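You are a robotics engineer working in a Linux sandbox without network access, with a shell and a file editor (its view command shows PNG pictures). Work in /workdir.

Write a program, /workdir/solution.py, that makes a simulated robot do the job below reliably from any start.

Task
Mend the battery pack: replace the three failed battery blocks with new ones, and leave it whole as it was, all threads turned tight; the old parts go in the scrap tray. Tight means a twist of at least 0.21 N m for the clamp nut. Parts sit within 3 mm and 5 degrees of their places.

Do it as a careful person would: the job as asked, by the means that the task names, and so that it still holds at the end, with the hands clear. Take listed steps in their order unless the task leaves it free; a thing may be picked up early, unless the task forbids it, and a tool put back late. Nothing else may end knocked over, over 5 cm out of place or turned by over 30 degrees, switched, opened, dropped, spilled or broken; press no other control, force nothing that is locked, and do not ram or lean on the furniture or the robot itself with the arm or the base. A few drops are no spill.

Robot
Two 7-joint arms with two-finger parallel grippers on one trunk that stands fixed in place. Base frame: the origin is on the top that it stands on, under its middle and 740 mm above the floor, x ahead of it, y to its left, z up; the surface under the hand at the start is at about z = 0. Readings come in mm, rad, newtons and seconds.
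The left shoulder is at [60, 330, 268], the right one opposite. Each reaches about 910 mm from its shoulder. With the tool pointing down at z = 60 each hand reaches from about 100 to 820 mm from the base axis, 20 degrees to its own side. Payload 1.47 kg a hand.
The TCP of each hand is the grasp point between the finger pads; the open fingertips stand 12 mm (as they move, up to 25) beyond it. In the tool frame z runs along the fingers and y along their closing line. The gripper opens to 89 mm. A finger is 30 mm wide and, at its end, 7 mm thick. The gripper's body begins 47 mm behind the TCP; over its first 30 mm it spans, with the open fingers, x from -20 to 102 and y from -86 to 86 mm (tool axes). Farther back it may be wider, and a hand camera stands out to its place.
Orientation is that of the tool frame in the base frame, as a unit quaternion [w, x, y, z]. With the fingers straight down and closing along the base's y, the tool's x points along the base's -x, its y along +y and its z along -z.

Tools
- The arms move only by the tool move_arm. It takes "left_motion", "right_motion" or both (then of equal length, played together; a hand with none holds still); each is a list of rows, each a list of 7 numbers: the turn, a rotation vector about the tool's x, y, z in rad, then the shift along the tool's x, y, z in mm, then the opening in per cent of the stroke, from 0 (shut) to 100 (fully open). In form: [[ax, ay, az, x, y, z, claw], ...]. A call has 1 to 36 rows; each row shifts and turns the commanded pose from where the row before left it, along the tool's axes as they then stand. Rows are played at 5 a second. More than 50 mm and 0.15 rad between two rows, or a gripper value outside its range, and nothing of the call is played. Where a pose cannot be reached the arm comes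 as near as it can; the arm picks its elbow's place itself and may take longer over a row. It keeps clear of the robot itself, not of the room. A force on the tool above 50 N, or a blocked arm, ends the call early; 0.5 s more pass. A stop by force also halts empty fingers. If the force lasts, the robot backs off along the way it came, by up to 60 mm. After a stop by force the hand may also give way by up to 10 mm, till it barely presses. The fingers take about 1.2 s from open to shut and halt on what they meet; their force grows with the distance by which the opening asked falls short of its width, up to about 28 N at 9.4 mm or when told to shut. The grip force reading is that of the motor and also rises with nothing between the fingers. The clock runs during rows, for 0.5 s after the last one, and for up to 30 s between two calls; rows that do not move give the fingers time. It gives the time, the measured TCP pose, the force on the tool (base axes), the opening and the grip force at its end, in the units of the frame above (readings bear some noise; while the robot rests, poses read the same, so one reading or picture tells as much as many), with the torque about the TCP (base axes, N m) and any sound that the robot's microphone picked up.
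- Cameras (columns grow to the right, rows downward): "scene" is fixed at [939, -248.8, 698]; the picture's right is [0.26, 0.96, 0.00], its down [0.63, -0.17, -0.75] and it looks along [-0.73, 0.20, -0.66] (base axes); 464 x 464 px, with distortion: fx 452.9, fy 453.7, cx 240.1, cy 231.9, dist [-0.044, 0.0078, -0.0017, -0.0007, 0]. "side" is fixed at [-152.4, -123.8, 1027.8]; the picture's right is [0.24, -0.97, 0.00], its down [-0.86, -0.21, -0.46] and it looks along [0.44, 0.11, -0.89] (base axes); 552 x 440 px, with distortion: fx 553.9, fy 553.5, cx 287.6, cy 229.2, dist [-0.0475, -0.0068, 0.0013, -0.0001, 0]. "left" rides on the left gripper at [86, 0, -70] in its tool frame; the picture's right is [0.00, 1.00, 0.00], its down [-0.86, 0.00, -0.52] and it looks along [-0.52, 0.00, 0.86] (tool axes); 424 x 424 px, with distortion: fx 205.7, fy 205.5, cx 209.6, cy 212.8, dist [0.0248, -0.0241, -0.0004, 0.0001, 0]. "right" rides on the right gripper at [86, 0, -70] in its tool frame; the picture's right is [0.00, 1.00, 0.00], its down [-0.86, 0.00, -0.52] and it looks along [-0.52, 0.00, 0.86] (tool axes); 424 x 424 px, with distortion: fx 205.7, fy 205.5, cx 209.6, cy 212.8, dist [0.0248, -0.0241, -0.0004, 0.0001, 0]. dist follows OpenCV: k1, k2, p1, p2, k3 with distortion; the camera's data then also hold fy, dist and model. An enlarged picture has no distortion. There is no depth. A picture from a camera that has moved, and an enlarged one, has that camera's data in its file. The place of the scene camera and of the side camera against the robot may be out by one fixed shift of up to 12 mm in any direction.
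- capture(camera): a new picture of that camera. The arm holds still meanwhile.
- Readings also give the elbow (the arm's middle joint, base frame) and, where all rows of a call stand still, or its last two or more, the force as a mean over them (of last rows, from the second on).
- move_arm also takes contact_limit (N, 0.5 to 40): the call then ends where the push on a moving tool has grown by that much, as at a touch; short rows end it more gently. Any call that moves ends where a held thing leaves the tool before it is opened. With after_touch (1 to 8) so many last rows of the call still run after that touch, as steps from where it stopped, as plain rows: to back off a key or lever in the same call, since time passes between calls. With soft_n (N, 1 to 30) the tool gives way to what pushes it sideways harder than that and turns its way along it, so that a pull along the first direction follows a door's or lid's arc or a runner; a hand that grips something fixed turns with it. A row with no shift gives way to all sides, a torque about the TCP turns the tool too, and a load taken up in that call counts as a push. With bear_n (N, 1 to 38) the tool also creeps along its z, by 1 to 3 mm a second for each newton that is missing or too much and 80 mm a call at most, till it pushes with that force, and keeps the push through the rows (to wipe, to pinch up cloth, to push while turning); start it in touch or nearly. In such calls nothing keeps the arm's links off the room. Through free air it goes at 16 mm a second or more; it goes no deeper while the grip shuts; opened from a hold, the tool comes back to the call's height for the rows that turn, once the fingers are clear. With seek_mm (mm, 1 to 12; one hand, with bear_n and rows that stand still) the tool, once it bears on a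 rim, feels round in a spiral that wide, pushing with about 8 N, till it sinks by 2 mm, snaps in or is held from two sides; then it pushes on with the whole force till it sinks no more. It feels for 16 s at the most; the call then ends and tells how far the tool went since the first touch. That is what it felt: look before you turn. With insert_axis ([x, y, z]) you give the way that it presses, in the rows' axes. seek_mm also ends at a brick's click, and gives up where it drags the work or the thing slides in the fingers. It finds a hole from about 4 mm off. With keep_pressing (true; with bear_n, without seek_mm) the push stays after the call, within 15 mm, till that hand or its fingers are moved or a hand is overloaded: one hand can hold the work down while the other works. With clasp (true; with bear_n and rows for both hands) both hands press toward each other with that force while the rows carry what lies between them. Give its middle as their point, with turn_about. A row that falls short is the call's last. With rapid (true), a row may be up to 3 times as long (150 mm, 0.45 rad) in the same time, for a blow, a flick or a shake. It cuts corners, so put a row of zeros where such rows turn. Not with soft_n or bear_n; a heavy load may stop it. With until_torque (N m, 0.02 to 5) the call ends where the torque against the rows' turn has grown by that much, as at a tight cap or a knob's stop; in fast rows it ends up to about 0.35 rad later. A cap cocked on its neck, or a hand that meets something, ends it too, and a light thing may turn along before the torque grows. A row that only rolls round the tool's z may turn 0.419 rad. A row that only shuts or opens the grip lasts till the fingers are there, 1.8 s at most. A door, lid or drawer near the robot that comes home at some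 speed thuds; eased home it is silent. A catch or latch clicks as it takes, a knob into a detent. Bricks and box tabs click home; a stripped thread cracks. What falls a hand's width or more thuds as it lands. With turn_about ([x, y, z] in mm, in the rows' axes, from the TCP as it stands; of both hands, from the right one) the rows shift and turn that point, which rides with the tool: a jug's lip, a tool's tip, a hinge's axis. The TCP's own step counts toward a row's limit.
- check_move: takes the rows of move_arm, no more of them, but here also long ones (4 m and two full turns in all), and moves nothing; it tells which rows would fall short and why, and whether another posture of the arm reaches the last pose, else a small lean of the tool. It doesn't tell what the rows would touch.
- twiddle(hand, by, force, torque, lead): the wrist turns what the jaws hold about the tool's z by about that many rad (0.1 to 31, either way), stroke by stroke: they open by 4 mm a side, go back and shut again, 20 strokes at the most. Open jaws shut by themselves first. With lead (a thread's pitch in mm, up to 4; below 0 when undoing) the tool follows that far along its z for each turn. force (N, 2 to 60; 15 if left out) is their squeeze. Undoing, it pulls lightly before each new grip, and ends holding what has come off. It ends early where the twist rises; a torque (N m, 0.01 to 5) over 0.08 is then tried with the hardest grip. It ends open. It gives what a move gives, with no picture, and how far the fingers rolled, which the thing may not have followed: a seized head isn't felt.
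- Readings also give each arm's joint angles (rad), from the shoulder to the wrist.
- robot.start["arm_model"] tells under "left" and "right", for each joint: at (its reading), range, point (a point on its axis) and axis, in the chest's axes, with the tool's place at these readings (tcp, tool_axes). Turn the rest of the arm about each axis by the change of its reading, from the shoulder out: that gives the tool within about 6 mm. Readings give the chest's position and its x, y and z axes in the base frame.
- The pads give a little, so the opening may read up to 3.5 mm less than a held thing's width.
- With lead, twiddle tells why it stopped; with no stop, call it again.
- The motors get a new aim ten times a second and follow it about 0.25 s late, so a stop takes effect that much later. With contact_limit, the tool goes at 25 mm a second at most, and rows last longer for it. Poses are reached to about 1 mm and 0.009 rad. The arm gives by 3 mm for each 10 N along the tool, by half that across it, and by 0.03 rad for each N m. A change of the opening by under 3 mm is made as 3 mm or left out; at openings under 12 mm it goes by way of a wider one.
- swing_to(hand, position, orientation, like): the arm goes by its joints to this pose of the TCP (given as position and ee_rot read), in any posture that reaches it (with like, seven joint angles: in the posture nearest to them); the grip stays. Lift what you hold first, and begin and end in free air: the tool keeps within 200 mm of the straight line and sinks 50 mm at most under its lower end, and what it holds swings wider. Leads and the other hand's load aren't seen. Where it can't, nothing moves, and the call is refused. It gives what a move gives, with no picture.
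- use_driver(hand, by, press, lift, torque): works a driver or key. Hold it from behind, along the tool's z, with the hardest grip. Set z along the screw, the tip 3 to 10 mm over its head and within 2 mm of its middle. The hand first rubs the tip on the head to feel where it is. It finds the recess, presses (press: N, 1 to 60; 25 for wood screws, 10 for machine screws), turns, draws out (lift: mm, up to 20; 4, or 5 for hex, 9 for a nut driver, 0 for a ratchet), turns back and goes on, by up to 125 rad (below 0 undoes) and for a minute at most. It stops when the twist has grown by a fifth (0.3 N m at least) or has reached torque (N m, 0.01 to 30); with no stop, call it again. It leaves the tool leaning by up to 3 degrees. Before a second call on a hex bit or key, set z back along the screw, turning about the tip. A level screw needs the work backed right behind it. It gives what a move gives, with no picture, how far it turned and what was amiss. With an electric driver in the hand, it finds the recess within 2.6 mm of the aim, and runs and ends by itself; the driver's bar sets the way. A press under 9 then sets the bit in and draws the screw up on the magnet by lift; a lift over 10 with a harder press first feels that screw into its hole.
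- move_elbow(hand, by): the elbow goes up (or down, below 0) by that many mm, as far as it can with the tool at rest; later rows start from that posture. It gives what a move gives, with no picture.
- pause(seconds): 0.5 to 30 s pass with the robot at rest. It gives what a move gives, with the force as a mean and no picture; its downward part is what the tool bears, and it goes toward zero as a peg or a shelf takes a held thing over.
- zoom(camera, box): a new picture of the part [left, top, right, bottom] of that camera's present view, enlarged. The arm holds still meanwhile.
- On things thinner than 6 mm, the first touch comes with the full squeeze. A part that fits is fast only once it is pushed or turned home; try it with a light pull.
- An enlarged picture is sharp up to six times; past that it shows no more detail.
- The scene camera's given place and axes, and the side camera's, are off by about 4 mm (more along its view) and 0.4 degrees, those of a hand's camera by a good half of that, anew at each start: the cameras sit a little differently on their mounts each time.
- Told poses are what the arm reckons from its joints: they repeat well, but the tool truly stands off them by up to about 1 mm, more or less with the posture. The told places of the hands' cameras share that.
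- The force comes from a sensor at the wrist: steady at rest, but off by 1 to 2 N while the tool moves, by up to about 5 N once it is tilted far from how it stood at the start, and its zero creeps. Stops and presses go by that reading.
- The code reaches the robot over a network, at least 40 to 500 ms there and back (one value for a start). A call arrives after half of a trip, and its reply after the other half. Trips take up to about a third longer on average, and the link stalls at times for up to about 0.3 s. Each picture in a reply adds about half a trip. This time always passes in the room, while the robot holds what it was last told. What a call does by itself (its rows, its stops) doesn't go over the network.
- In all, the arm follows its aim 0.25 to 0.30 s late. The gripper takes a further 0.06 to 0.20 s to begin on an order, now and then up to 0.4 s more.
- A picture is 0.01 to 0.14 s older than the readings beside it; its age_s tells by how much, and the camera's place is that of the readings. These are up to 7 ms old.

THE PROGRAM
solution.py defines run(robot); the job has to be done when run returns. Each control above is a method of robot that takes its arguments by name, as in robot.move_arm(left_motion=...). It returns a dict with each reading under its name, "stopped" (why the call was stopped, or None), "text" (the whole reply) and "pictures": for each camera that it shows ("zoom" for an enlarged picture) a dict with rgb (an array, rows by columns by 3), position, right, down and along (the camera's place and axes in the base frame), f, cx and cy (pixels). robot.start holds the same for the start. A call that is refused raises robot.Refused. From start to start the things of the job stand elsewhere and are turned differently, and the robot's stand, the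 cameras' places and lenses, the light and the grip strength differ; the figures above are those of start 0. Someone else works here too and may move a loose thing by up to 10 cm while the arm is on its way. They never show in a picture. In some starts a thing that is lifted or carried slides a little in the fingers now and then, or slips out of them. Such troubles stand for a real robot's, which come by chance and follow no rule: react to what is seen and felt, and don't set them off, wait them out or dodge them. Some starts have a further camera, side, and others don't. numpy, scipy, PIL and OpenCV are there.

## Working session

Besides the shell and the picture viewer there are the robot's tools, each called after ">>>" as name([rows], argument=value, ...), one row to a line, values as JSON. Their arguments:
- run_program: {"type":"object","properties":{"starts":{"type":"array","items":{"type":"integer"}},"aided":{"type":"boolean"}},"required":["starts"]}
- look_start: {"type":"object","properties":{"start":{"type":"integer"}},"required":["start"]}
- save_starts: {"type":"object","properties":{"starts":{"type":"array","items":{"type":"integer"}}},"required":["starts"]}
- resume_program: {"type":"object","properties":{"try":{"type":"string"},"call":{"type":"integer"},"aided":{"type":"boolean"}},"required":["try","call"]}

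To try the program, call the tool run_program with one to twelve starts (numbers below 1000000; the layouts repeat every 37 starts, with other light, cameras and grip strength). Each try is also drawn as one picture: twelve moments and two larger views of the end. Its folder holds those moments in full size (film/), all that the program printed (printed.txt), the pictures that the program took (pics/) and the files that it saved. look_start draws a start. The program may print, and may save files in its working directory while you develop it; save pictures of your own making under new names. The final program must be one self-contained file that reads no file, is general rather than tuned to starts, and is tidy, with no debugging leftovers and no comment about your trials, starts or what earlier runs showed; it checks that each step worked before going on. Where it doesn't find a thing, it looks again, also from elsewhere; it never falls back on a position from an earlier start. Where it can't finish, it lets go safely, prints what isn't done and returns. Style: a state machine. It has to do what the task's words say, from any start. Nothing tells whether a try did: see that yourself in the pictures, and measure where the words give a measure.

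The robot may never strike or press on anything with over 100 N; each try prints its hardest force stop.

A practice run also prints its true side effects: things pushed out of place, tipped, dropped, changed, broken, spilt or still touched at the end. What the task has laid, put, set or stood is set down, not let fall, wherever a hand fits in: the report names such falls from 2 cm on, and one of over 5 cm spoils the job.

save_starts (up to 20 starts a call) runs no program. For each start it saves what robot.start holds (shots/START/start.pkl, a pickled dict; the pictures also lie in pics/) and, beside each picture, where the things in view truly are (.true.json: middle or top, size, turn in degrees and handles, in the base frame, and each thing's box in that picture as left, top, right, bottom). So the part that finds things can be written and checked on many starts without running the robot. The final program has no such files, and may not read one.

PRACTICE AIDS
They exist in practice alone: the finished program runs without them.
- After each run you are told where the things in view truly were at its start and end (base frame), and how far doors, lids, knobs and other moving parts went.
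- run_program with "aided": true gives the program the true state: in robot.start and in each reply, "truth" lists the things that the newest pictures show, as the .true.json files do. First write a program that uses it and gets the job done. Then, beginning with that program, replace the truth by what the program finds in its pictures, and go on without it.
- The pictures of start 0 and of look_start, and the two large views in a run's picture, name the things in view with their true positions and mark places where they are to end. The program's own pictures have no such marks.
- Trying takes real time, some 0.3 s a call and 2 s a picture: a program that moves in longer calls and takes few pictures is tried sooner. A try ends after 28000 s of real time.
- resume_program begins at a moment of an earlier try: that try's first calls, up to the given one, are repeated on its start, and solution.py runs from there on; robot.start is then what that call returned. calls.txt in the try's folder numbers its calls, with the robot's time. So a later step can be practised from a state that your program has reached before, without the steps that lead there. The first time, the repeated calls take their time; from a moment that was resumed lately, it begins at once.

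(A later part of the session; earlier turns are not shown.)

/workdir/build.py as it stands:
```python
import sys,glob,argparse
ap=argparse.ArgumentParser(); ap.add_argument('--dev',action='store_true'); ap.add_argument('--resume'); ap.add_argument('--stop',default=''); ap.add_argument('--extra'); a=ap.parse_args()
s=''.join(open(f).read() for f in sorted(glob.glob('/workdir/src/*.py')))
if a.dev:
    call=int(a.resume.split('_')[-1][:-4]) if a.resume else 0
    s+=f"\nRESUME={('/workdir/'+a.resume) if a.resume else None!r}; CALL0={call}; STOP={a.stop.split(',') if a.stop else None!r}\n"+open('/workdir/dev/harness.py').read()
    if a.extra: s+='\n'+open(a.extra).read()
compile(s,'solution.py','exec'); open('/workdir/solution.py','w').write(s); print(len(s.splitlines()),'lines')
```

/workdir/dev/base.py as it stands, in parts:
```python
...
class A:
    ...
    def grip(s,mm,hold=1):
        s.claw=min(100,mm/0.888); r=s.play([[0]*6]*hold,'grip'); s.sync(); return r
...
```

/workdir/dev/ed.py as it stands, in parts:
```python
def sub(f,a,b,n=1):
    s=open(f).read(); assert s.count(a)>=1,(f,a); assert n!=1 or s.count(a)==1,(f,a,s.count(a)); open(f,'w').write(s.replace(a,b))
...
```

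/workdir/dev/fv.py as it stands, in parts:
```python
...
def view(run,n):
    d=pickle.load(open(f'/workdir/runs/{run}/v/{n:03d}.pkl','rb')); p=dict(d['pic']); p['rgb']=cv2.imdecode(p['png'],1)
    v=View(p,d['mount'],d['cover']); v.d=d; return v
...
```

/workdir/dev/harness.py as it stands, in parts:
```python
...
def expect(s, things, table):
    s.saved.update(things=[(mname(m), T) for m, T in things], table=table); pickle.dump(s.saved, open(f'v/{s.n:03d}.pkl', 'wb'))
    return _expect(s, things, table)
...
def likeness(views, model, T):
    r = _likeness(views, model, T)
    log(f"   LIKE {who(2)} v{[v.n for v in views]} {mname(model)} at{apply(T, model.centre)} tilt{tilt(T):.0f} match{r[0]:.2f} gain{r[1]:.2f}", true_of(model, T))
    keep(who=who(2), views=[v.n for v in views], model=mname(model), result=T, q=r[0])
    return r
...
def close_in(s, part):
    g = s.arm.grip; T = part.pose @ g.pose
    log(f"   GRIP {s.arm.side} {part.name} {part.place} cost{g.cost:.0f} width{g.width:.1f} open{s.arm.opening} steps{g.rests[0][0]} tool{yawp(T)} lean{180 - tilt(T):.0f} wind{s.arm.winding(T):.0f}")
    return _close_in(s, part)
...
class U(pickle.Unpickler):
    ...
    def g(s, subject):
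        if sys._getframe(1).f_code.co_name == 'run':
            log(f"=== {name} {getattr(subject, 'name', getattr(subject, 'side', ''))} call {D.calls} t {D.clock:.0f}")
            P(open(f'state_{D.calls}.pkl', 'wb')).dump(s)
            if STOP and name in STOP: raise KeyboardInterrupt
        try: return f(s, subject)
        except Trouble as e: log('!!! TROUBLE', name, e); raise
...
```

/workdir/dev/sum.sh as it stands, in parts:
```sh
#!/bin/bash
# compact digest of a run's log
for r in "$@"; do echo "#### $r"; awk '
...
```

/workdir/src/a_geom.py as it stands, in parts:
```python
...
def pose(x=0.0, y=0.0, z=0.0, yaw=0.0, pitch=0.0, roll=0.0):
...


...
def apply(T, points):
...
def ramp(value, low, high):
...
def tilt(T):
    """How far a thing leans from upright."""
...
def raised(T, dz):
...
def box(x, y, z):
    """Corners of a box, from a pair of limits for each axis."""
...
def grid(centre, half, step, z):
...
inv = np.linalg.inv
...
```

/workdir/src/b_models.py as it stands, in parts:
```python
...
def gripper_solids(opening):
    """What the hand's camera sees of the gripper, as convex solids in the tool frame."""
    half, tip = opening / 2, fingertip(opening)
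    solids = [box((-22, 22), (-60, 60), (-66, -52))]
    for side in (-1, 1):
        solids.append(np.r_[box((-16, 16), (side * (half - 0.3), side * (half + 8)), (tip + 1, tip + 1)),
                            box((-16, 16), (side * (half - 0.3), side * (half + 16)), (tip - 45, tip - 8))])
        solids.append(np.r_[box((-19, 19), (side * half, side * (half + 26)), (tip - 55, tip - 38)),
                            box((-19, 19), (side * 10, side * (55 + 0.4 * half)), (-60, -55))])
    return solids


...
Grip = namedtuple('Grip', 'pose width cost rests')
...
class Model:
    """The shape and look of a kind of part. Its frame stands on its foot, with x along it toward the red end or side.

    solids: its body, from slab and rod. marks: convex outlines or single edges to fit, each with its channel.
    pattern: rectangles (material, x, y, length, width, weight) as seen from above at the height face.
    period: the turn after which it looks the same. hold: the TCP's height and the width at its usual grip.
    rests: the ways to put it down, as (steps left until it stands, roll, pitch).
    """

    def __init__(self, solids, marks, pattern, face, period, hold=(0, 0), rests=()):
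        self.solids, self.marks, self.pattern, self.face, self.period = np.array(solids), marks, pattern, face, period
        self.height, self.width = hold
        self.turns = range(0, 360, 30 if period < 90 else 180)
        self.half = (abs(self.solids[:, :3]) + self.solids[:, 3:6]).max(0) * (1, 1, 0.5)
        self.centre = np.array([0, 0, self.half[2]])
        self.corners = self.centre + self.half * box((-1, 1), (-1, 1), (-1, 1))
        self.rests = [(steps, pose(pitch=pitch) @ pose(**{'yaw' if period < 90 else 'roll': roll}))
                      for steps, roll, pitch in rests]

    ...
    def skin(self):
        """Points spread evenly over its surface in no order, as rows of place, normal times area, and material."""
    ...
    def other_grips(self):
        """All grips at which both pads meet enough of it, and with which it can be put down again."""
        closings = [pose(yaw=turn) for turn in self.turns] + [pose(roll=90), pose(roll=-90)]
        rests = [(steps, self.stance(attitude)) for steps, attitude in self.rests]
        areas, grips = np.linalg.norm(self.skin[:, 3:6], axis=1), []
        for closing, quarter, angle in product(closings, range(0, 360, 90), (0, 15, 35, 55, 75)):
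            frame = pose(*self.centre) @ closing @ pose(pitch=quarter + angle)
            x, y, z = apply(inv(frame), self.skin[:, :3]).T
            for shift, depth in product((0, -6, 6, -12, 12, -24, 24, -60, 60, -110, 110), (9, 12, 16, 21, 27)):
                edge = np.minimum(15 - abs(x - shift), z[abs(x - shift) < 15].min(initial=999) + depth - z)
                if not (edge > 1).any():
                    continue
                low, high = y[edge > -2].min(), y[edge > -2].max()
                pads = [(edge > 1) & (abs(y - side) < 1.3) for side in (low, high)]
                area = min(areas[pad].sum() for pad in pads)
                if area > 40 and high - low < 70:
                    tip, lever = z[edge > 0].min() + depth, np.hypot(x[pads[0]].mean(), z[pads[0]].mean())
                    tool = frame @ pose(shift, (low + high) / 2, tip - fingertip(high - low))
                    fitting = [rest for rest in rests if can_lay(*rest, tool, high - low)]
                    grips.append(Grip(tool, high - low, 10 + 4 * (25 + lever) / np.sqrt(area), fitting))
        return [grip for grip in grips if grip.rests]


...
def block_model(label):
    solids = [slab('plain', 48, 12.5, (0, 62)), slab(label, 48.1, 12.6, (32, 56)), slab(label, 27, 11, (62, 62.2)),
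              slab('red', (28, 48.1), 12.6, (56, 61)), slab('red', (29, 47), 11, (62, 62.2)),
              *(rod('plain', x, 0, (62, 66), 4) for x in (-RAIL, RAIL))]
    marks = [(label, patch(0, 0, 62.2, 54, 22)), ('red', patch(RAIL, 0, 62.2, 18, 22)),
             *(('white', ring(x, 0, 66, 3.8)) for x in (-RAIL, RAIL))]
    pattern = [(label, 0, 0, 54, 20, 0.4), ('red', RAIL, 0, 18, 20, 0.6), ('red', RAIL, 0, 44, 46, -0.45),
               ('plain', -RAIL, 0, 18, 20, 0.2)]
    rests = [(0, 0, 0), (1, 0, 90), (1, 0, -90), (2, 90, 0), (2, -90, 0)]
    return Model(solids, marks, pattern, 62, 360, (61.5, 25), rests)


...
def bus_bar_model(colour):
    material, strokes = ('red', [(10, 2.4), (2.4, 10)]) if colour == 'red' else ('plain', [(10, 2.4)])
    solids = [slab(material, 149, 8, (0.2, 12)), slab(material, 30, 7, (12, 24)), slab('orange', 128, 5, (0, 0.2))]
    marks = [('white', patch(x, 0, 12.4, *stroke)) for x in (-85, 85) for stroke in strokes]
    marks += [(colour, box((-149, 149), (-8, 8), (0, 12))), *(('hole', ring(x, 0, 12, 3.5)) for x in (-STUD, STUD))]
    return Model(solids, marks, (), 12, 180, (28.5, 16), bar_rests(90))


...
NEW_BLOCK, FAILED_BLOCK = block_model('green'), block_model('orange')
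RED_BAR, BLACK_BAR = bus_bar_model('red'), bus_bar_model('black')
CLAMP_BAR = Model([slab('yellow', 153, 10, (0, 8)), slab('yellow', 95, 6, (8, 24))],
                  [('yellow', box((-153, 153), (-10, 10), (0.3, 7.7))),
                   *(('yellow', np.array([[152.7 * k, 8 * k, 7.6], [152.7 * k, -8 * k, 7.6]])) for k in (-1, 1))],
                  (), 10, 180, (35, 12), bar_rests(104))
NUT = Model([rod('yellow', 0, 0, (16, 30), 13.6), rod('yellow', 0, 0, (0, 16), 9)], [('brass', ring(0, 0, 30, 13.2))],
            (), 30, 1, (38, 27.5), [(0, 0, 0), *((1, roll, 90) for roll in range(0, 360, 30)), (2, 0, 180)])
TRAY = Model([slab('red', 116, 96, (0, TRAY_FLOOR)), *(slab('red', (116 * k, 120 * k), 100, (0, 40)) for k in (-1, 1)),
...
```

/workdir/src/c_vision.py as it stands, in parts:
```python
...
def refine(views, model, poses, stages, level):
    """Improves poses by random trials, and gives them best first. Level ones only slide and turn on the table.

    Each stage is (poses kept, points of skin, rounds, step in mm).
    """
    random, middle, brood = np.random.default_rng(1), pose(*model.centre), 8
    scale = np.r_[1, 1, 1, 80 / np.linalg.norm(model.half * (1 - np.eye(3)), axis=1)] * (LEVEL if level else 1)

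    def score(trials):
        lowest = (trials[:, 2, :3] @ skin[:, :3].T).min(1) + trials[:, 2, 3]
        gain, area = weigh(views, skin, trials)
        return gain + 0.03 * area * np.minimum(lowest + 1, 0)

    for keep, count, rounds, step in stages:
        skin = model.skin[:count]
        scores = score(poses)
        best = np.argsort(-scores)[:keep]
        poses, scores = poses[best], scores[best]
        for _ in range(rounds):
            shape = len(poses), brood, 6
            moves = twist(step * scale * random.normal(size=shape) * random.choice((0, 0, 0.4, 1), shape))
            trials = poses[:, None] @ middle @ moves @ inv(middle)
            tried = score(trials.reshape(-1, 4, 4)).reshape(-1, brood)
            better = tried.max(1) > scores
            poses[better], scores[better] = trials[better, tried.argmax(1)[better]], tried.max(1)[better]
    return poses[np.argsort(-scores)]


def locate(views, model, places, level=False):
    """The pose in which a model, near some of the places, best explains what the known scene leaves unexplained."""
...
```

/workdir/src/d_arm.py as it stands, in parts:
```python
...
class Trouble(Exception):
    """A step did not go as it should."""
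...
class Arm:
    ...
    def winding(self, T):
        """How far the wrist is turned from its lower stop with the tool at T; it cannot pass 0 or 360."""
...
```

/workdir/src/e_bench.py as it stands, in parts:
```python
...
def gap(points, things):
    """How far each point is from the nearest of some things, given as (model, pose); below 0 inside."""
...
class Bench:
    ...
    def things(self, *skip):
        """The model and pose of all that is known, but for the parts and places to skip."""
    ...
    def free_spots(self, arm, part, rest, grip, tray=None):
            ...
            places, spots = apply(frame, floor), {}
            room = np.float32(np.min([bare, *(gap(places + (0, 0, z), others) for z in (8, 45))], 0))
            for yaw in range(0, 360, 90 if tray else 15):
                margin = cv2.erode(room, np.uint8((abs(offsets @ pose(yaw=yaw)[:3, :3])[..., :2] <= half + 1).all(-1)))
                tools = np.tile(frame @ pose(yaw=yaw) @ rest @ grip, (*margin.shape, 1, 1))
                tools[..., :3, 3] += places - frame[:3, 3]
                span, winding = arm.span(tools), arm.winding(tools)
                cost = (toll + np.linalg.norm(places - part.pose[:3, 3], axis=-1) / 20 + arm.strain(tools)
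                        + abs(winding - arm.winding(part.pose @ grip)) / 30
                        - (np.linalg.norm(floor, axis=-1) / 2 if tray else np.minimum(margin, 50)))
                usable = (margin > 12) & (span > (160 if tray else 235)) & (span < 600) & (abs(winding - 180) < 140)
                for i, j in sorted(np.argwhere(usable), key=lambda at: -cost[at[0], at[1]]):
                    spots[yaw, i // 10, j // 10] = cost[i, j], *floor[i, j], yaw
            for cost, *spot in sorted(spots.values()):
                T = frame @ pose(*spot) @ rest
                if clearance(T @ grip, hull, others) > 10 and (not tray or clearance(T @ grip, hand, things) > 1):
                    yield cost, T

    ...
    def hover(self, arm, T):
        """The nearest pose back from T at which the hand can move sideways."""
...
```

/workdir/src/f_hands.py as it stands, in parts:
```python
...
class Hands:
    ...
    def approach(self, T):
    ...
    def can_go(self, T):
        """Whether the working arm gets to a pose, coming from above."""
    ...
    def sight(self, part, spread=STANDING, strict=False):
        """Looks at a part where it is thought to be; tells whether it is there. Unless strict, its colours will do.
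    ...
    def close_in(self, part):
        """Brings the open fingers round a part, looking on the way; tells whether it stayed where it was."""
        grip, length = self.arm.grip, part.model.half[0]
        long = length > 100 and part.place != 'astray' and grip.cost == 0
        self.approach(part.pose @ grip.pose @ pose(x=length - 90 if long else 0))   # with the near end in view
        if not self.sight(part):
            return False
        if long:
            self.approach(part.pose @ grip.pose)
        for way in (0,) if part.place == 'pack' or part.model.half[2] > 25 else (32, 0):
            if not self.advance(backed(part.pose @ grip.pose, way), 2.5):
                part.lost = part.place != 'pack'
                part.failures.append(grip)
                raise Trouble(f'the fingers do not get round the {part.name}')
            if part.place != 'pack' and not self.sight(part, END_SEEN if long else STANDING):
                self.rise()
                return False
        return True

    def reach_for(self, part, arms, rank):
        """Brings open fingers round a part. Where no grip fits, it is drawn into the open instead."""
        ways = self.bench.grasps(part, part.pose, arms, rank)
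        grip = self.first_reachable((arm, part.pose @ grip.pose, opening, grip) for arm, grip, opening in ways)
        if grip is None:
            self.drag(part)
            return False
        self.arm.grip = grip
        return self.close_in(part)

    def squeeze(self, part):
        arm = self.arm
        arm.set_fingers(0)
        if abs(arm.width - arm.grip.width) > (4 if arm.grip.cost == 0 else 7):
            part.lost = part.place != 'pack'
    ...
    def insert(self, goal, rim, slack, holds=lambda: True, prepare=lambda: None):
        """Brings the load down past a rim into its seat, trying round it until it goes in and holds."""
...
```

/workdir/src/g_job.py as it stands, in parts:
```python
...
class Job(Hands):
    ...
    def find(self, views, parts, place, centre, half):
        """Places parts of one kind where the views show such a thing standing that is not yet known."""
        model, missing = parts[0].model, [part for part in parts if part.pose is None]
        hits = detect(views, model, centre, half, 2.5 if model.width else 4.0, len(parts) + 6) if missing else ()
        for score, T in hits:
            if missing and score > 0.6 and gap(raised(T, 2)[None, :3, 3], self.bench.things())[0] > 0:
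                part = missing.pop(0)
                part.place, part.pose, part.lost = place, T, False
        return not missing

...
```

View /workdir/tmp/m.png

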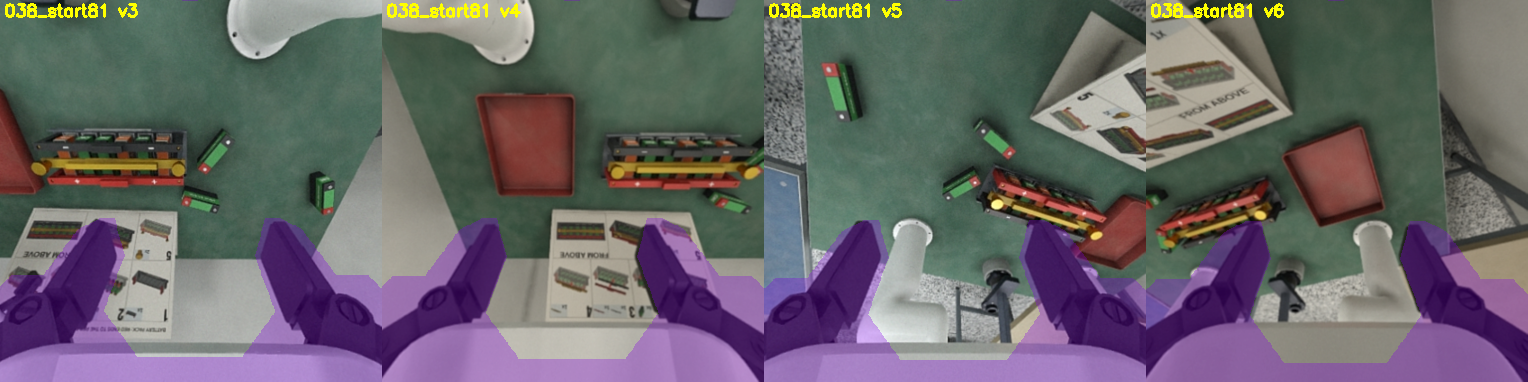

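```bash
cd /workdir && mkdir -p old/src_v2d && cp src/*.py old/src_v2d/ && cat dev/ed.py && cat > tmp/e.py <<'EOF'
import sys; sys.path.insert(0,'dev')
from ed import *
sub(A,"box((-22, 22), (-60, 60), (-66, -52))","box((-22, 22), (-60, 60), (-66, -43))")
sub(G,"""            if missing and score > 0.6 and gap(raised(T, 2)[None, :3, 3], self.bench.things())[0] > 0:
""","""            if missing and score > 0.55 and gap(apply(T, model.skin[:400, :3]), self.bench.things()).min() > -4:
""")
sub(B,"hold: the TCP's height and the width at its usual grip.\n    rests:","hold: the TCP's height and the width at its usual grip, and\n    its weight in N. rests:")
sub(B,"hold=(0, 0), rests=()","hold=(0, 0, 0), rests=()")
sub(B,"self.height, self.width = hold","self.height, self.width, self.weight = hold")
sub(B,"(61.5, 25), rests","(61.5, 25, 3.6), rests")
sub(B,"(28.5, 16), bar_rests","(28.5, 16, 1.3), bar_rests")
sub(B,"(35, 12), bar_rests","(35, 12, 1.5), bar_rests")
sub(B,"(38, 27.5), [","(38, 27.5, 0.7), [")
sub(B,"""                    grips.append(Grip(tool, high - low, 10 + 4 * (25 + lever) / np.sqrt(area), fitting))
        return [grip for grip in grips if grip.rests]
""","""                    if fitting and self.weight * lever < 8 * np.sqrt(area):     # else it would swing round in the fingers
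                        grips.append(Grip(tool, high - low, 10 + 4 * (25 + lever) / np.sqrt(area), fitting))
        return grips
""")
sub(C,"""        return gain + 0.03 * area * np.minimum(lowest + 1, 0)
""","""        return gain + area * (0.03 * np.minimum(lowest + 1, 0) - 0.06 * ramp(lowest, 2, 14))
""")
sub(C,'''    Each stage is (poses kept, points of skin, rounds, step in mm).
''','''    Each stage is (poses kept, points of skin, rounds, step in mm). Poses under the table or above it are less likely.
''')
sub(E,"""                        + abs(winding - arm.winding(part.pose @ grip)) / 30
""","""                        + abs(winding - arm.winding(part.pose @ grip)) / 30 + np.maximum(-arm.sign * places[..., 1], 0) / 4
""")
sub(F,"""        self.approach(part.pose @ grip.pose @ pose(x=length - 90 if long else 0))   # with the near end in view
        if not self.sight(part):
""","""        over_end = self.bench.hover(self.arm, part.pose @ grip.pose @ pose(x=length - 90))
        self.approach(over_end if long and self.can_go(over_end) else part.pose @ grip.pose)
        if not self.sight(part):
""")
sub(F,"""                part.lost = part.place != 'pack'
                part.failures.append(grip)
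                raise Trouble(f'the fingers do not get round""","""                part.lost = part.place != 'pack'
                raise Trouble(f'the fingers do not get round""")
sub(F,"""        self.arm.grip = grip
        return self.close_in(part)
""","""        self.arm.grip = grip
        try:
            return self.close_in(part)
        except Trouble:
            part.failures.append(grip)
            raise
""")
EOF
python tmp/e.py; grep -n "LIKE search\|LIKE seen" runs/038_start81/log.txt | cut -c1-220; cat dev/loc.py | head -40
```

```text
def sub(f,a,b,n=1):
    s=open(f).read(); assert s.count(a)>=1,(f,a); assert n!=1 or s.count(a)==1,(f,a,s.count(a)); open(f,'w').write(s.replace(a,b))
def cut(f,a,b,new):
    s=open(f).read(); i=s.index(a); j=s.index(b,i+1) if b else len(s); open(f,'w').write(s[:i]+new+s[j:])
A='src/a_geom.py'; B='src/b_models.py'; C='src/c_vision.py'; D='src/d_arm.py'; E='src/e_bench.py'; F='src/f_hands.py'; G='src/g_job.py'; H='dev/harness.py'
319:   LIKE search/seen_at v[47, 48, 49, 50] NEW_BLOCK at[301.36 260.92  33.76] tilt2 match0.81 gain0.72 err[1.36 0.92 0.76] dyaw0.6 tilt0
320:   LIKE search/check_others v[47, 48, 49, 50] CLAMP_BAR at[195.85  60.3   12.  ] tilt0 match0.97 gain-0.01 err[-0.15  0.3   0.  ] dyaw0.2 tilt0
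321:   LIKE search/check_others v[47, 48, 49, 50] RED_BAR at[130.46  65.92  12.  ] tilt0 match0.84 gain-0.00 err[-0.54  0.92  0.  ] dyaw-0.0 tilt0
327:   LIKE search/seen_at v[51, 52, 53, 54] NEW_BLOCK at[300.69 258.97  32.57] tilt2 match0.80 gain0.70 err[ 0.69 -1.03 -0.43] dyaw-0.0 tilt0
336:   LIKE search/seen_at v[55, 56, 57, 58] NEW_BLOCK at[479.35 374.49  32.87] tilt3 match0.77 gain0.63 err[-0.65 -1.51 -0.13] dyaw1.2 tilt0
337:   LIKE search/check_others v[55, 56, 57, 58] NEW_BLOCK at[299.97 259.43  33.  ] tilt0 match0.70 gain-0.17 err[-0.03 -0.57  0.  ] dyaw-0.0 tilt0
338:   LIKE search/check_others v[55, 56, 57, 58] CLAMP_BAR at[195.85  60.3   12.  ] tilt0 match0.99 gain-0.00 err[-0.15  0.3   0.  ] dyaw0.2 tilt0
339:   LIKE search/check_others v[55, 56, 57, 58] RED_BAR at[130.46  65.92  12.  ] tilt0 match0.88 gain-0.00 err[-0.54  0.92  0.  ] dyaw-0.0 tilt0
340:   LIKE search/check_others v[55, 56, 57, 58] NUT at[ 483.93 -334.56   15.  ] tilt0 match0.86 gain-0.07 err[-0.07  0.44 -0.  ] dyaw0.0 tilt0
345:   LIKE search/seen_at v[59, 60, 61, 62] NEW_BLOCK at[479.17 374.29  32.86] tilt1 match0.80 gain0.72 err[-0.83 -1.71 -0.14] dyaw-0.1 tilt0
353:   LIKE search/seen_at v[63, 64, 65, 66] NEW_BLOCK at[433.05 233.21  34.9 ] tilt3 match0.72 gain0.53 err[0.05 0.21 1.9 ] dyaw-1.6 tilt0
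354:   LIKE search/check_others v[63, 64, 65, 66] NEW_BLOCK at[299.97 259.43  33.  ] tilt0 match0.82 gain-0.09 err[-0.03 -0.57  0.  ] dyaw-0.0 tilt0
355:   LIKE search/check_others v[63, 64, 65, 66] NEW_BLOCK at[480.19 375.47  33.  ] tilt0 match0.75 gain-0.15 err[ 0.19 -0.53  0.  ] dyaw0.0 tilt0
356:   LIKE search/check_others v[63, 64, 65, 66] CLAMP_BAR at[195.85  60.3   12.  ] tilt0 match0.97 gain-0.01 err[-0.15  0.3   0.  ] dyaw0.2 tilt0
357:   LIKE search/check_others v[63, 64, 65, 66] RED_BAR at[130.46  65.92  12.  ] tilt0 match0.85 gain-0.00 err[-0.54  0.92  0.  ] dyaw-0.0 tilt0
362:   LIKE search/seen_at v[67, 68, 69, 70] NEW_BLOCK at[432.5  231.94  32.7 ] tilt1 match0.78 gain0.66 err[-0.5  -1.06 -0.3 ] dyaw-0.6 tilt0
370:   LIKE search/seen_at v[71, 72, 73, 74] BLACK_BAR at[465.41 341.66  11.87] tilt63 match0.89 gain0.75 err[ 3.41  3.66 -0.13] dyaw0.5 tilt0
371:   LIKE search/check_others v[71, 72, 73, 74] NEW_BLOCK at[299.97 259.43  33.  ] tilt0 match0.78 gain-0.11 err[-0.03 -0.57  0.  ] dyaw-0.0 tilt0
372:   LIKE search/check_others v[71, 72, 73, 74] NEW_BLOCK at[433.49 231.84  33.  ] tilt0 match0.72 gain-0.17 err[ 0.49 -1.16  0.  ] dyaw-0.4 tilt0
373:   LIKE search/check_others v[71, 72, 73, 74] CLAMP_BAR at[195.85  60.3   12.  ] tilt0 match0.98 gain-0.00 err[-0.15  0.3   0.  ] dyaw0.2 tilt0
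374:   LIKE search/check_others v[71, 72, 73, 74] RED_BAR at[130.46  65.92  12.  ] tilt0 match0.84 gain-0.00 err[-0.54  0.92  0.  ] dyaw-0.0 tilt0
375:   LIKE search/check_others v[71, 72, 73, 74] NUT at[ 483.93 -334.56   15.  ] tilt0 match0.86 gain-0.10 err[-0.07  0.44 -0.  ] dyaw0.0 tilt0
380:   LIKE search/seen_at v[75, 76, 77, 78] BLACK_BAR at[461.23 337.94  11.44] tilt2 match0.96 gain0.90 err[-0.77 -0.06 -0.56] dyaw-0.0 tilt0
389:   LIKE search/seen_at v[79, 80, 81, 82] NUT at[390.16 321.89  30.97] tilt162 match0.93 gain0.90 err[ 0.16  0.89 15.97] dyaw0.0 tilt0
390:   LIKE search/check_others v[79, 80, 81, 82] NEW_BLOCK at[299.97 259.43  33.  ] tilt0 match0.74 gain-0.15 err[-0.03 -0.57  0.  ] dyaw-0.0 tilt0
391:   LIKE search/check_others v[79, 80, 81, 82] NEW_BLOCK at[480.19 375.47  33.  ] tilt0 match0.73 gain-0.16 err[ 0.19 -0.53  0.  ] dyaw0.0 tilt0
392:   LIKE search/check_others v[79, 80, 81, 82] NEW_BLOCK at[433.49 231.84  33.  ] tilt0 match0.73 gain-0.18 err[ 0.49 -1.16  0.  ] dyaw-0.4 tilt0
393:   LIKE search/check_others v[79, 80, 81, 82] CLAMP_BAR at[195.85  60.3   12.  ] tilt0 match0.99 gain-0.00 err[-0.15  0.3   0.  ] dyaw0.2 tilt0
394:   LIKE search/check_others v[79, 80, 81, 82] RED_BAR at[130.46  65.92  12.  ] tilt0 match0.89 gain-0.00 err[-0.54  0.92  0.  ] dyaw-0.0 tilt0
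395:   LIKE search/check_others v[79, 80, 81, 82] BLACK_BAR at[461.95 337.87  12.  ] tilt0 match0.93 gain-0.03 err[-0.05 -0.13 -0.  ] dyaw-0.0 tilt0
400:   LIKE search/seen_at v[83, 84, 85, 86] NUT at[389.52 320.46  29.3 ] tilt177 match0.85 gain0.76 err[-0.48 -0.54 14.3 ] dyaw0.0 tilt0
422:   LIKE search/seen_at v[90, 91, 92, 93] NUT at[390.29 322.68  31.18] tilt158 match0.95 gain0.90 err[ 0.29  1.68 16.18] dyaw0.0 tilt0
423:   LIKE search/check_others v[90, 91, 92, 93] NEW_BLOCK at[299.97 259.43  33.  ] tilt0 match0.73 gain-0.15 err[-0.03 -0.57  0.  ] dyaw-0.0 tilt0
424:   LIKE search/check_others v[90, 91, 92, 93] NEW_BLOCK at[480.19 375.47  33.  ] tilt0 match0.74 gain-0.15 err[ 0.19 -0.53  0.  ] dyaw0.0 tilt0
425:   LIKE search/check_others v[90, 91, 92, 93] NEW_BLOCK at[433.49 231.84  33.  ] tilt0 match0.74 gain-0.18 err[ 0.49 -1.16  0.  ] dyaw-0.4 tilt0
426:   LIKE search/check_others v[90, 91, 92, 93] CLAMP_BAR at[195.85  60.3   12.  ] tilt0 match0.99 gain-0.00 err[-0.15  0.3   0.  ] dyaw0.2 tilt0
427:   LIKE search/check_others v[90, 91, 92, 93] RED_BAR at[130.46  65.92  12.  ] tilt0 match0.89 gain-0.00 err[-0.54  0.92  0.  ] dyaw-0.0 tilt0
428:   LIKE search/check_others v[90, 91, 92, 93] BLACK_BAR at[461.95 337.87  12.  ] tilt0 match0.93 gain-0.03 err[-0.05 -0.13 -0.  ] dyaw-0.0 tilt0
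434:   LIKE search/seen_at v[94, 95, 96, 97] NUT at[389.71 320.24  15.4 ] tilt1 match0.85 gain0.81 err[-0.29 -0.76  0.4 ] dyaw0.0 tilt0
import sys; sys.path.insert(0,'/workdir/dev')
from fv import *
import time
TM={'battery block':NEW_BLOCK,'failed battery block':FAILED_BLOCK,'red bus bar':RED_BAR,'black bus bar':BLACK_BAR,'clamp bar':CLAMP_BAR,'clamp nut':NUT}
COLUMN=Model([rod('any',0,0,(0,260),62)],(),(),0,1)
LEAF=Model([slab('any',95,220,(-80,290))],(),(),0,1)
def scene(run,ns,skip=None,extra=()):
    ts=[]
    for n in ns:
        for t in view(run,n).d['truth'] or []:
            if not any(u['name']==t['name'] and u.get('centre')==t.get('centre') for u in ts): ts.append(t)
    out=[]
    import json; ts+=[t for t in json.load(open(glob.glob(f'/workdir/shots/{int(run.split("start")[1])%37}/pics/*scene.true.json')[0]))['things'] if t['name']=='leaflet']
    if run.endswith('t3'): ts.append(dict(name='leaflet',centre=[640,-5,133],yaw=-90))
    for t in ts:
        if t['name'] in TM and 'centre' in t and t.get('tilt',0)<5:
            m=TM[t['name']]; c=t['centre']; out.append((m,pose(c[0],c[1],c[2]-m.half[2],t['yaw']+(90 if 'block' in t['name'] else 0))))
        if t['name']=='battery cradle': out.append((PACK,pose(*t['centre'][:2],0,t['yaw']+90)))
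        if t['name']=='scrap tray': out.append((TRAY,pose(*t.get('top',t.get('centre'))[:2],0,t['yaw']+(90 if t['size'][0]<t['size'][1] else 0))))
        if t['name']=='leaflet': out.append((LEAF,pose(t['centre'][0]-96,t['centre'][1],0,t['yaw']+90,22)@pose(90)))
    return out+[(COLUMN,pose(*p)) for p in ((0,0),(60,330),(60,-330))]+list(extra),ts
def outline_img(v,things,s=2):
    im=draw(v,[],s)
    for m,T in things:
        for so in m.solids:
            if so[6]: cs=[apply(T,ring(so[0],so[1],so[2]+k*so[5],so[3])) for k in (-1,1)]
            else: cs=[apply(T,so[:3]+so[3:6]*box((-1,1),(-1,1),(k,k))) for k in (-1,1)]
            for c in cs+[np.vstack(cs)]:
                uv=(v.project(c)[0].clip(-3000,3000)+0.5)*s-0.5
                cv2.polylines(im,[cv2.convexHull((uv*16).astype(np.int32))],True,(255,255,0),1,cv2.LINE_AA,4)
    return im
def crop(v,m,T,size=300):
    px=v.project(apply(T,m.corners))[0]; c=(px.min(0)+px.max(0))/2; r=max((px.max(0)-px.min(0)).max()/2*1.15,22)
    s=size/(2*r); im=outline_img(v,[(m,T)],s); o=((c+0.5)*s-size/2).astype(int)
    im=np.pad(im,((1000,1000),(1000,1000),(0,0))); o=o.clip(-999,im.shape[0]-1001-size)+1000
    return im[o[1]:o[1]+size,o[0]:o[0]+size]
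if __name__=='__main__':
    ims=[]; TABLE=((-100,-590),(640,590))
    for run,ns,m,c in [('017_start3',range(8,12),NUT,(485,300)),('017_start3',range(16,20),NEW_BLOCK,(438,335)),('017_start3',range(27,31),BLACK_BAR,(305,33)),
                     ('015_start0',(32,33),BLACK_BAR,(294,-218)),('016_start3',range(47,55),NEW_BLOCK,(400,300))]:Traceback (most recent call last):
  File "/workdir/tmp/e.py", line 3, in <module>
    sub(A,"box((-22, 22), (-60, 60), (-66, -52))","box((-22, 22), (-60, 60), (-66, -43))")
    ~~~^^^^^^^^^^^^^^^^^^^^^^^^^^^^^^^^^^^^^^^^^^^^^^^^^^^^^^^^^^^^^^^^^^^^^^^^^^^^^^^^^^^
  File "/workdir/dev/ed.py", line 2, in sub
    s=open(f).read(); assert s.count(a)>=1,(f,a); assert n!=1 or s.count(a)==1,(f,a,s.count(a)); open(f,'w').write(s.replace(a,b))
                             ^^^^^^^^^^^^^
AssertionError: ('src/a_geom.py', 'box((-22, 22), (-60, 60), (-66, -52))')
```

```bash
cd /workdir && sed -i 's/^sub(A,"box/sub(B,"box/' tmp/e.py && python tmp/e.py && cat >> dev/fv.py <<'EOF'
def seen(run,ns):
    vs=[view(run,n) for n in ns]
    return [v.expect([(globals()[m],T) for m,T in v.d['things']],v.d['table']) for v in vs]
EOF
cat > tmp/q.py <<'EOF'
import sys; sys.path.insert(0,'dev')
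from fv import *
for run,ns,c in (('038_start81',range(79,83),(390,320)),('038_start81',range(83,87),(390,320)),('038_start81',range(90,94),(390,320)),('038_start81',range(94,98),(390,320))):
    vs=seen(run,ns)
    places=np.vstack([grid(c,(35,35),6,z).reshape(-1,3) for z in range(6,125,10)])
    T=locate(vs,NUT,places); print(apply(T,NUT.centre),tilt(T),likeness(vs,NUT,T))
for m in (NEW_BLOCK,RED_BAR,CLAMP_BAR,NUT): print(len(m.other_grips), sorted({round(abs(apply(inv(g.pose),m.centre)[0])) for g in m.other_grips}))
EOF
python tmp/q.py
```

```text
[389.97 322.24  25.34] 157.70427327842933 (np.float64(0.9308671918937762), np.float64(0.8818128317121364))
[389.92 320.2   15.05] 1.9981502271411637 (np.float64(0.8603580882231056), np.float64(0.8183435480963653))
[391.72 318.49  19.26] 23.592559827072236 (np.float64(0.9620861971322135), np.float64(0.920133684237749))
[389.94 320.28  15.62] 2.5041589518305227 (np.float64(0.8460468941625698), np.float64(0.7964712582415994))
976 [0, 6, 12, 24]
864 [0, 6, 12, 24, 60, 110]
574 [0, 6, 12, 24, 60]
3716 [0, 6, 12, 24]
```

```bash
cd /workdir && cat > dev/odd.sh <<'EOF'
#!/bin/bash
# only the unusual lines of a digest
for r in "$@"; do dev/sum.sh $r | awk '/^####|TROUBLE|Error|Traceback|REFUSED|search|clear_away|press_bar|GRIP|DRAG| I .*I .*I |chk chk|<thud|<crack/' | sed 's/ \[\([0-9]*\) t[0-9]*\]/ @\1/; s/tool\[[^]]*\]//; s/z-\?[0-9.]* //g' | cut -c1-${W:-190} | uniq | head -${N:-40}; done
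EOF
chmod +x dev/odd.sh; dev/odd.sh 038_start82 038_start83 038_start85 038_start87 038_start88 038_start89
```

```text
#### 038_start82
#### 038_start83
#### 038_start85
   !!! TROUBLE put_aside the black bus bar slipped out of the fingers
search black bus @191  SETTLE black bus bar astray [336.3 167.31 78.5 -63.32] tilt 83 err[-0. -1.43 -0.07] dyaw0.7 tilt89
clear_away black bus @218 { GRIP left black bus bar astray cost18 width24.0 open44.0 steps0.5  lean7 wind145}
search black bus @233  SETTLE black bus bar astray [236.02 473.78 8. 150.56] tilt 87 err[ 1.97 -1.59 -0.42] dyaw0.6 tilt90
clear_away black bus @262 { GRIP left black bus bar astray cost18 width24.0 open44.0 steps0.5  lean0 wind292}
search black bus @277  SETTLE black bus bar astray [229.6 472.44 8. 149.73] tilt 89 err[ 0.62 -0.96 -0.74] dyaw-0.3 tilt90
clear_away black bus @305 { GRIP left black bus bar astray cost18 width24.0 open44.0 steps0.5  lean0 wind291}
search black bus @322  SETTLE black bus bar table [236.35 481.88 0. -30.12] tilt 0 err[ 0.37 -0.09 -0.5 ] dyaw-0.1 tilt0
#### 038_start87
#### 038_start88
fit_bar black bus @304 I I I I I I <snap>
#### 038_start89
fit_bar black bus @313 I I I <snap>
```

```bash
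cd /workdir && grep GAUGE runs/038_start88/log.txt | cut -c1-230; awk '/=== fit_bar black/{p=1} p' runs/038_start88/log.txt | cut -c1-170 | grep -v "rise/fly" | sed -n '1,34p'; awk '/=== fit_bar red/{p=1} p' runs/038_start88/log.txt | cut -c1-170 | grep "GRIP\|FIT\|insert/\|snaps" | head -7
```

```text
   FIT run/calibrate v7 GAUGE q0.84 d[1.91 0.01 0.   0.   0.   0.04] err[-3.09 -1.99  0.  ] dyaw0.0 tilt0 mount[-0.09 -1.36  1.7   0.02 -0.02 -0.01] at[361.91 -11.99  82.     0.04]
   FIT run/calibrate v8 GAUGE q0.94 d[ 3.13  1.53 -0.    0.07  0.02 -0.12] err[ 0.06 -0.55 -0.  ] dyaw-0.1 tilt0 mount[ 1.63  1.73  2.13 -0.05 -0.13  0.13] at[365.06 -10.56  82.    -0.08]
   FIT run/calibrate v16 GAUGE q0.82 d[ 2.58 -0.62  0.   -0.    0.   -0.13] err[-0.36  1.82  0.  ] dyaw-0.1 tilt0 mount[ 0.33 -0.83 -0.63  0.04  0.03  0.01] at[364.64  -8.18  82.    -0.13]
   FIT run/calibrate v17 GAUGE q0.94 d[ 1.23 -0.91  0.   -0.04 -0.04  0.27] err[ 0.82  0.97 -0.  ] dyaw0.1 tilt0 mount[-1.67  0.68  0.41 -0.07  0.15 -0.1 ] at[365.82  -9.02  82.     0.14]
=== fit_bar black bus bar call 304 t 596
   GRIP left black bus bar table cost0 width16.0 open36 steps0 tool[435.89 419.87  28.5  164.83] lean0 wind151
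306 599.8 l travel/fly n12  p[491.3, 405.3, 105.4] y164.8 j-26 F[-0.8 -0.2 -0.2] T-0.02 w36.3
   FIT close_in/sight v60 BLACK_BAR q0.80 d[-0.25 -0.56 -0.   -0.    0.   -0.37] err[ 1.28  0.35 -0.  ] dyaw-0.5 tilt0  
308 601.2 l travel/fly n3  p[435.1, 419.2, 105.6] y164.8 j-28 F[0.1 0.  0. ] T-0.02 w36.3
309 602.0 l advance/fly n1  p[435.0, 419.2, 105.6] y164.8 j-28 F[-0.2  0.2 -0.1] T-0.04 w36.3
310 604.5 l close_in/advance n6 [4] p[435.9, 419.7, 60.1] y164.8 j-29 F[-0.4  0.1  0. ] T-0.03 w36.3
   FIT close_in/sight v61 BLACK_BAR q0.85 d[-0.03  0.13 -0.48  0.    0.   -0.09] err[ 0.88 -0.26 -0.48] dyaw-0.3 tilt0  
312 606.5 l close_in/advance n4 [4] p[435.3, 419.8, 28.1] y164.8 j-31 F[-0.2  0.2  0.1] T-0.03 w36.3
   FIT close_in/sight v62 BLACK_BAR q0.86 d[-0.03  0.05 -0.4   0.    0.   -0.11] err[ 0.9  -0.19 -0.4 ] dyaw-0.3 tilt0  
314 608.2 l squeeze/set_fingers n1  p[435.5, 419.6, 28.2] y164.8 j-31 F[-0.3  0.2  0.1] T-0.03 w16.0
316 613.8 l travel/fly n13  p[327.7, -4.2, 134.1] y90.0 j-39 F[-0.4  0.3 -0.9] T-0.02 w16.0
317 617.4 l feel_load/advance n13 [4] p[328.0, -4.6, 109.5] y90.0 j-37 F[ 0.2 -0.6 -1.1] T-0.03 w16.0 stopped in row 13 (left hand): touch
   FEEL_LOAD [ 0.3  0.  -1.   0.   0.1  0. ]
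319 619.5 l travel/fly n2  p[327.2, -10.1, 135.4] y90.2 j-38 F[-0.4  0.4 -0.9] T-0.02 w16.0
320 621.9 l insert/advance n13 [4] p[327.7, -10.9, 108.5] y90.0 j-36 F[-0.4  0.  -1. ] T-0.02 w16.0 stopped in row 7 (left hand): touch
322 624.1 l travel/fly n2  p[327.2, -9.0, 135.5] y90.2 j-38 F[-0.2  0.1 -0.9] T-0.03 w16.0
323 626.5 l insert/advance n13 [4] p[327.1, -9.8, 107.2] y90.2 j-36 F[-0.6 -2.  -2. ] T-0.04 w16.0 stopped in row 8 (left hand): touch
325 628.9 l travel/fly n2  p[327.0, -11.9, 136.1] y90.2 j-37 F[-0.2  0.1 -1.1] T-0.03 w16.0
326 631.2 l insert/advance n13 [4] p[327.0, -10.9, 109.3] y90.2 j-36 F[-0.3  0.1 -1.2] T-0.02 w16.0 stopped in row 7 (left hand): touch
328 633.5 l travel/fly n2  p[325.8, -10.5, 135.3] y89.6 j-38 F[-0.5  0.3 -1.1] T-0.03 w16.0
329 635.9 l insert/advance n13 [4] p[326.4, -10.8, 108.7] y89.6 j-37 F[-0.3  0.5  0.5] T-0.03 w16.0 stopped in row 7 (left hand): touch
331 638.1 l travel/fly n2  p[328.0, -10.2, 135.4] y90.2 j-38 F[-0.1  0.1 -1.1] T-0.02 w16.0
332 640.4 l insert/advance n13 [4] p[328.0, -10.1, 108.8] y90.2 j-36 F[-0.4  0.1 -1.1] T-0.02 w16.0 stopped in row 7 (left hand): touch
334 642.6 l travel/fly n2  p[327.3, -9.8, 136.0] y90.2 j-38 F[-0.2  0.2 -1.2] T-0.03 w16.0
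335 645.9 l insert/advance n13 [4] p[327.3, -10.4, 101.5] y90.0 j-36 F[-0.4 -0.1  0.5] T-0.03 w16.0 stopped in row 12 (left hand): touch
336 647.7 l snaps/bear n6 [30] p[327.2, -10.3, 100.3] y90.0 j-36 F[-8.4 10.  23.4] T-0.02 w16.0 heard: snap
337 649.4 l let_go/set_fingers n1  p[327.1, -10.2, 100.3] y90.0 j-36 F[-0.4  0.1  0.1] T-0.02 w36.3
=== fit_bar clamp bar call 339 t 652
   GRIP left clamp bar table cost0 width12.0 open32 steps0 tool[244.6  -40.6   35.    89.84] lean0 wind153
341 653.3 l travel/fly n4  p[243.9, -103.6, 106.5] y89.6 j-18 F[-0.1  0.1  0. ] T-0.03 w32.3
   FIT close_in/sight v63 CLAMP_BAR q0.78 d[ 0.77  0.47  0.   -0.    0.   -0.17] err[ 0.07 -1.37  0.  ] dyaw-0.3 tilt0  
343 654.8 l travel/fly n3  p[244.6, -39.3, 107.0] y89.6 j-27 F[-0.2  0.1  0. ] T-0.02 w32.3
344 655.6 l advance/fly n1  p[244.6, -39.8, 107.0] y89.6 j-27 F[-0.2  0.  -0.1] T-0.01 w32.3
   GRIP left red bus bar table cost0 width16.0 open36 steps0 tool[174.9  -65.01  28.5   90.16] lean0 wind164
   FIT close_in/sight v57 RED_BAR q0.88 d[-0.82 -0.02 -0.    0.    0.   -0.13] err[-0.08 -0.82 -0.  ] dyaw0.0 tilt0  
   FIT close_in/sight v58 RED_BAR q0.90 d[-0.02  0.03 -0.78 -0.    0.   -0.15] err[-0.14 -0.03 -0.78] dyaw0.0 tilt0  
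   FIT close_in/sight v59 RED_BAR q0.78 d[-0.02  0.1  -0.66 -0.    0.   -0.1 ] err[-0.2  -0.03 -0.66] dyaw0.1 tilt0  
300 590.5 l insert/advance n13 [4] p[403.2, -9.9, 101.7] y89.8 j-41 F[-0.4  0.2  0.2] T0.02 w16.0 stopped in row 12 (left hand): touch
301 592.4 l snaps/bear n6 [30] p[403.2, -9.7, 100.3] y89.8 j-41 F[-9.6  9.4 23.2] T0.05 w16.0 heard: snap
   GRIP left black bus bar table cost0 width16.0 open36 steps0 tool[435.89 419.87  28.5  164.83] lean0 wind151
```

```bash
cd /workdir && python build.py --dev && rm -rf runs/00[2-9]_* runs/01[0-2]_*
```

```text
2095 lines
```

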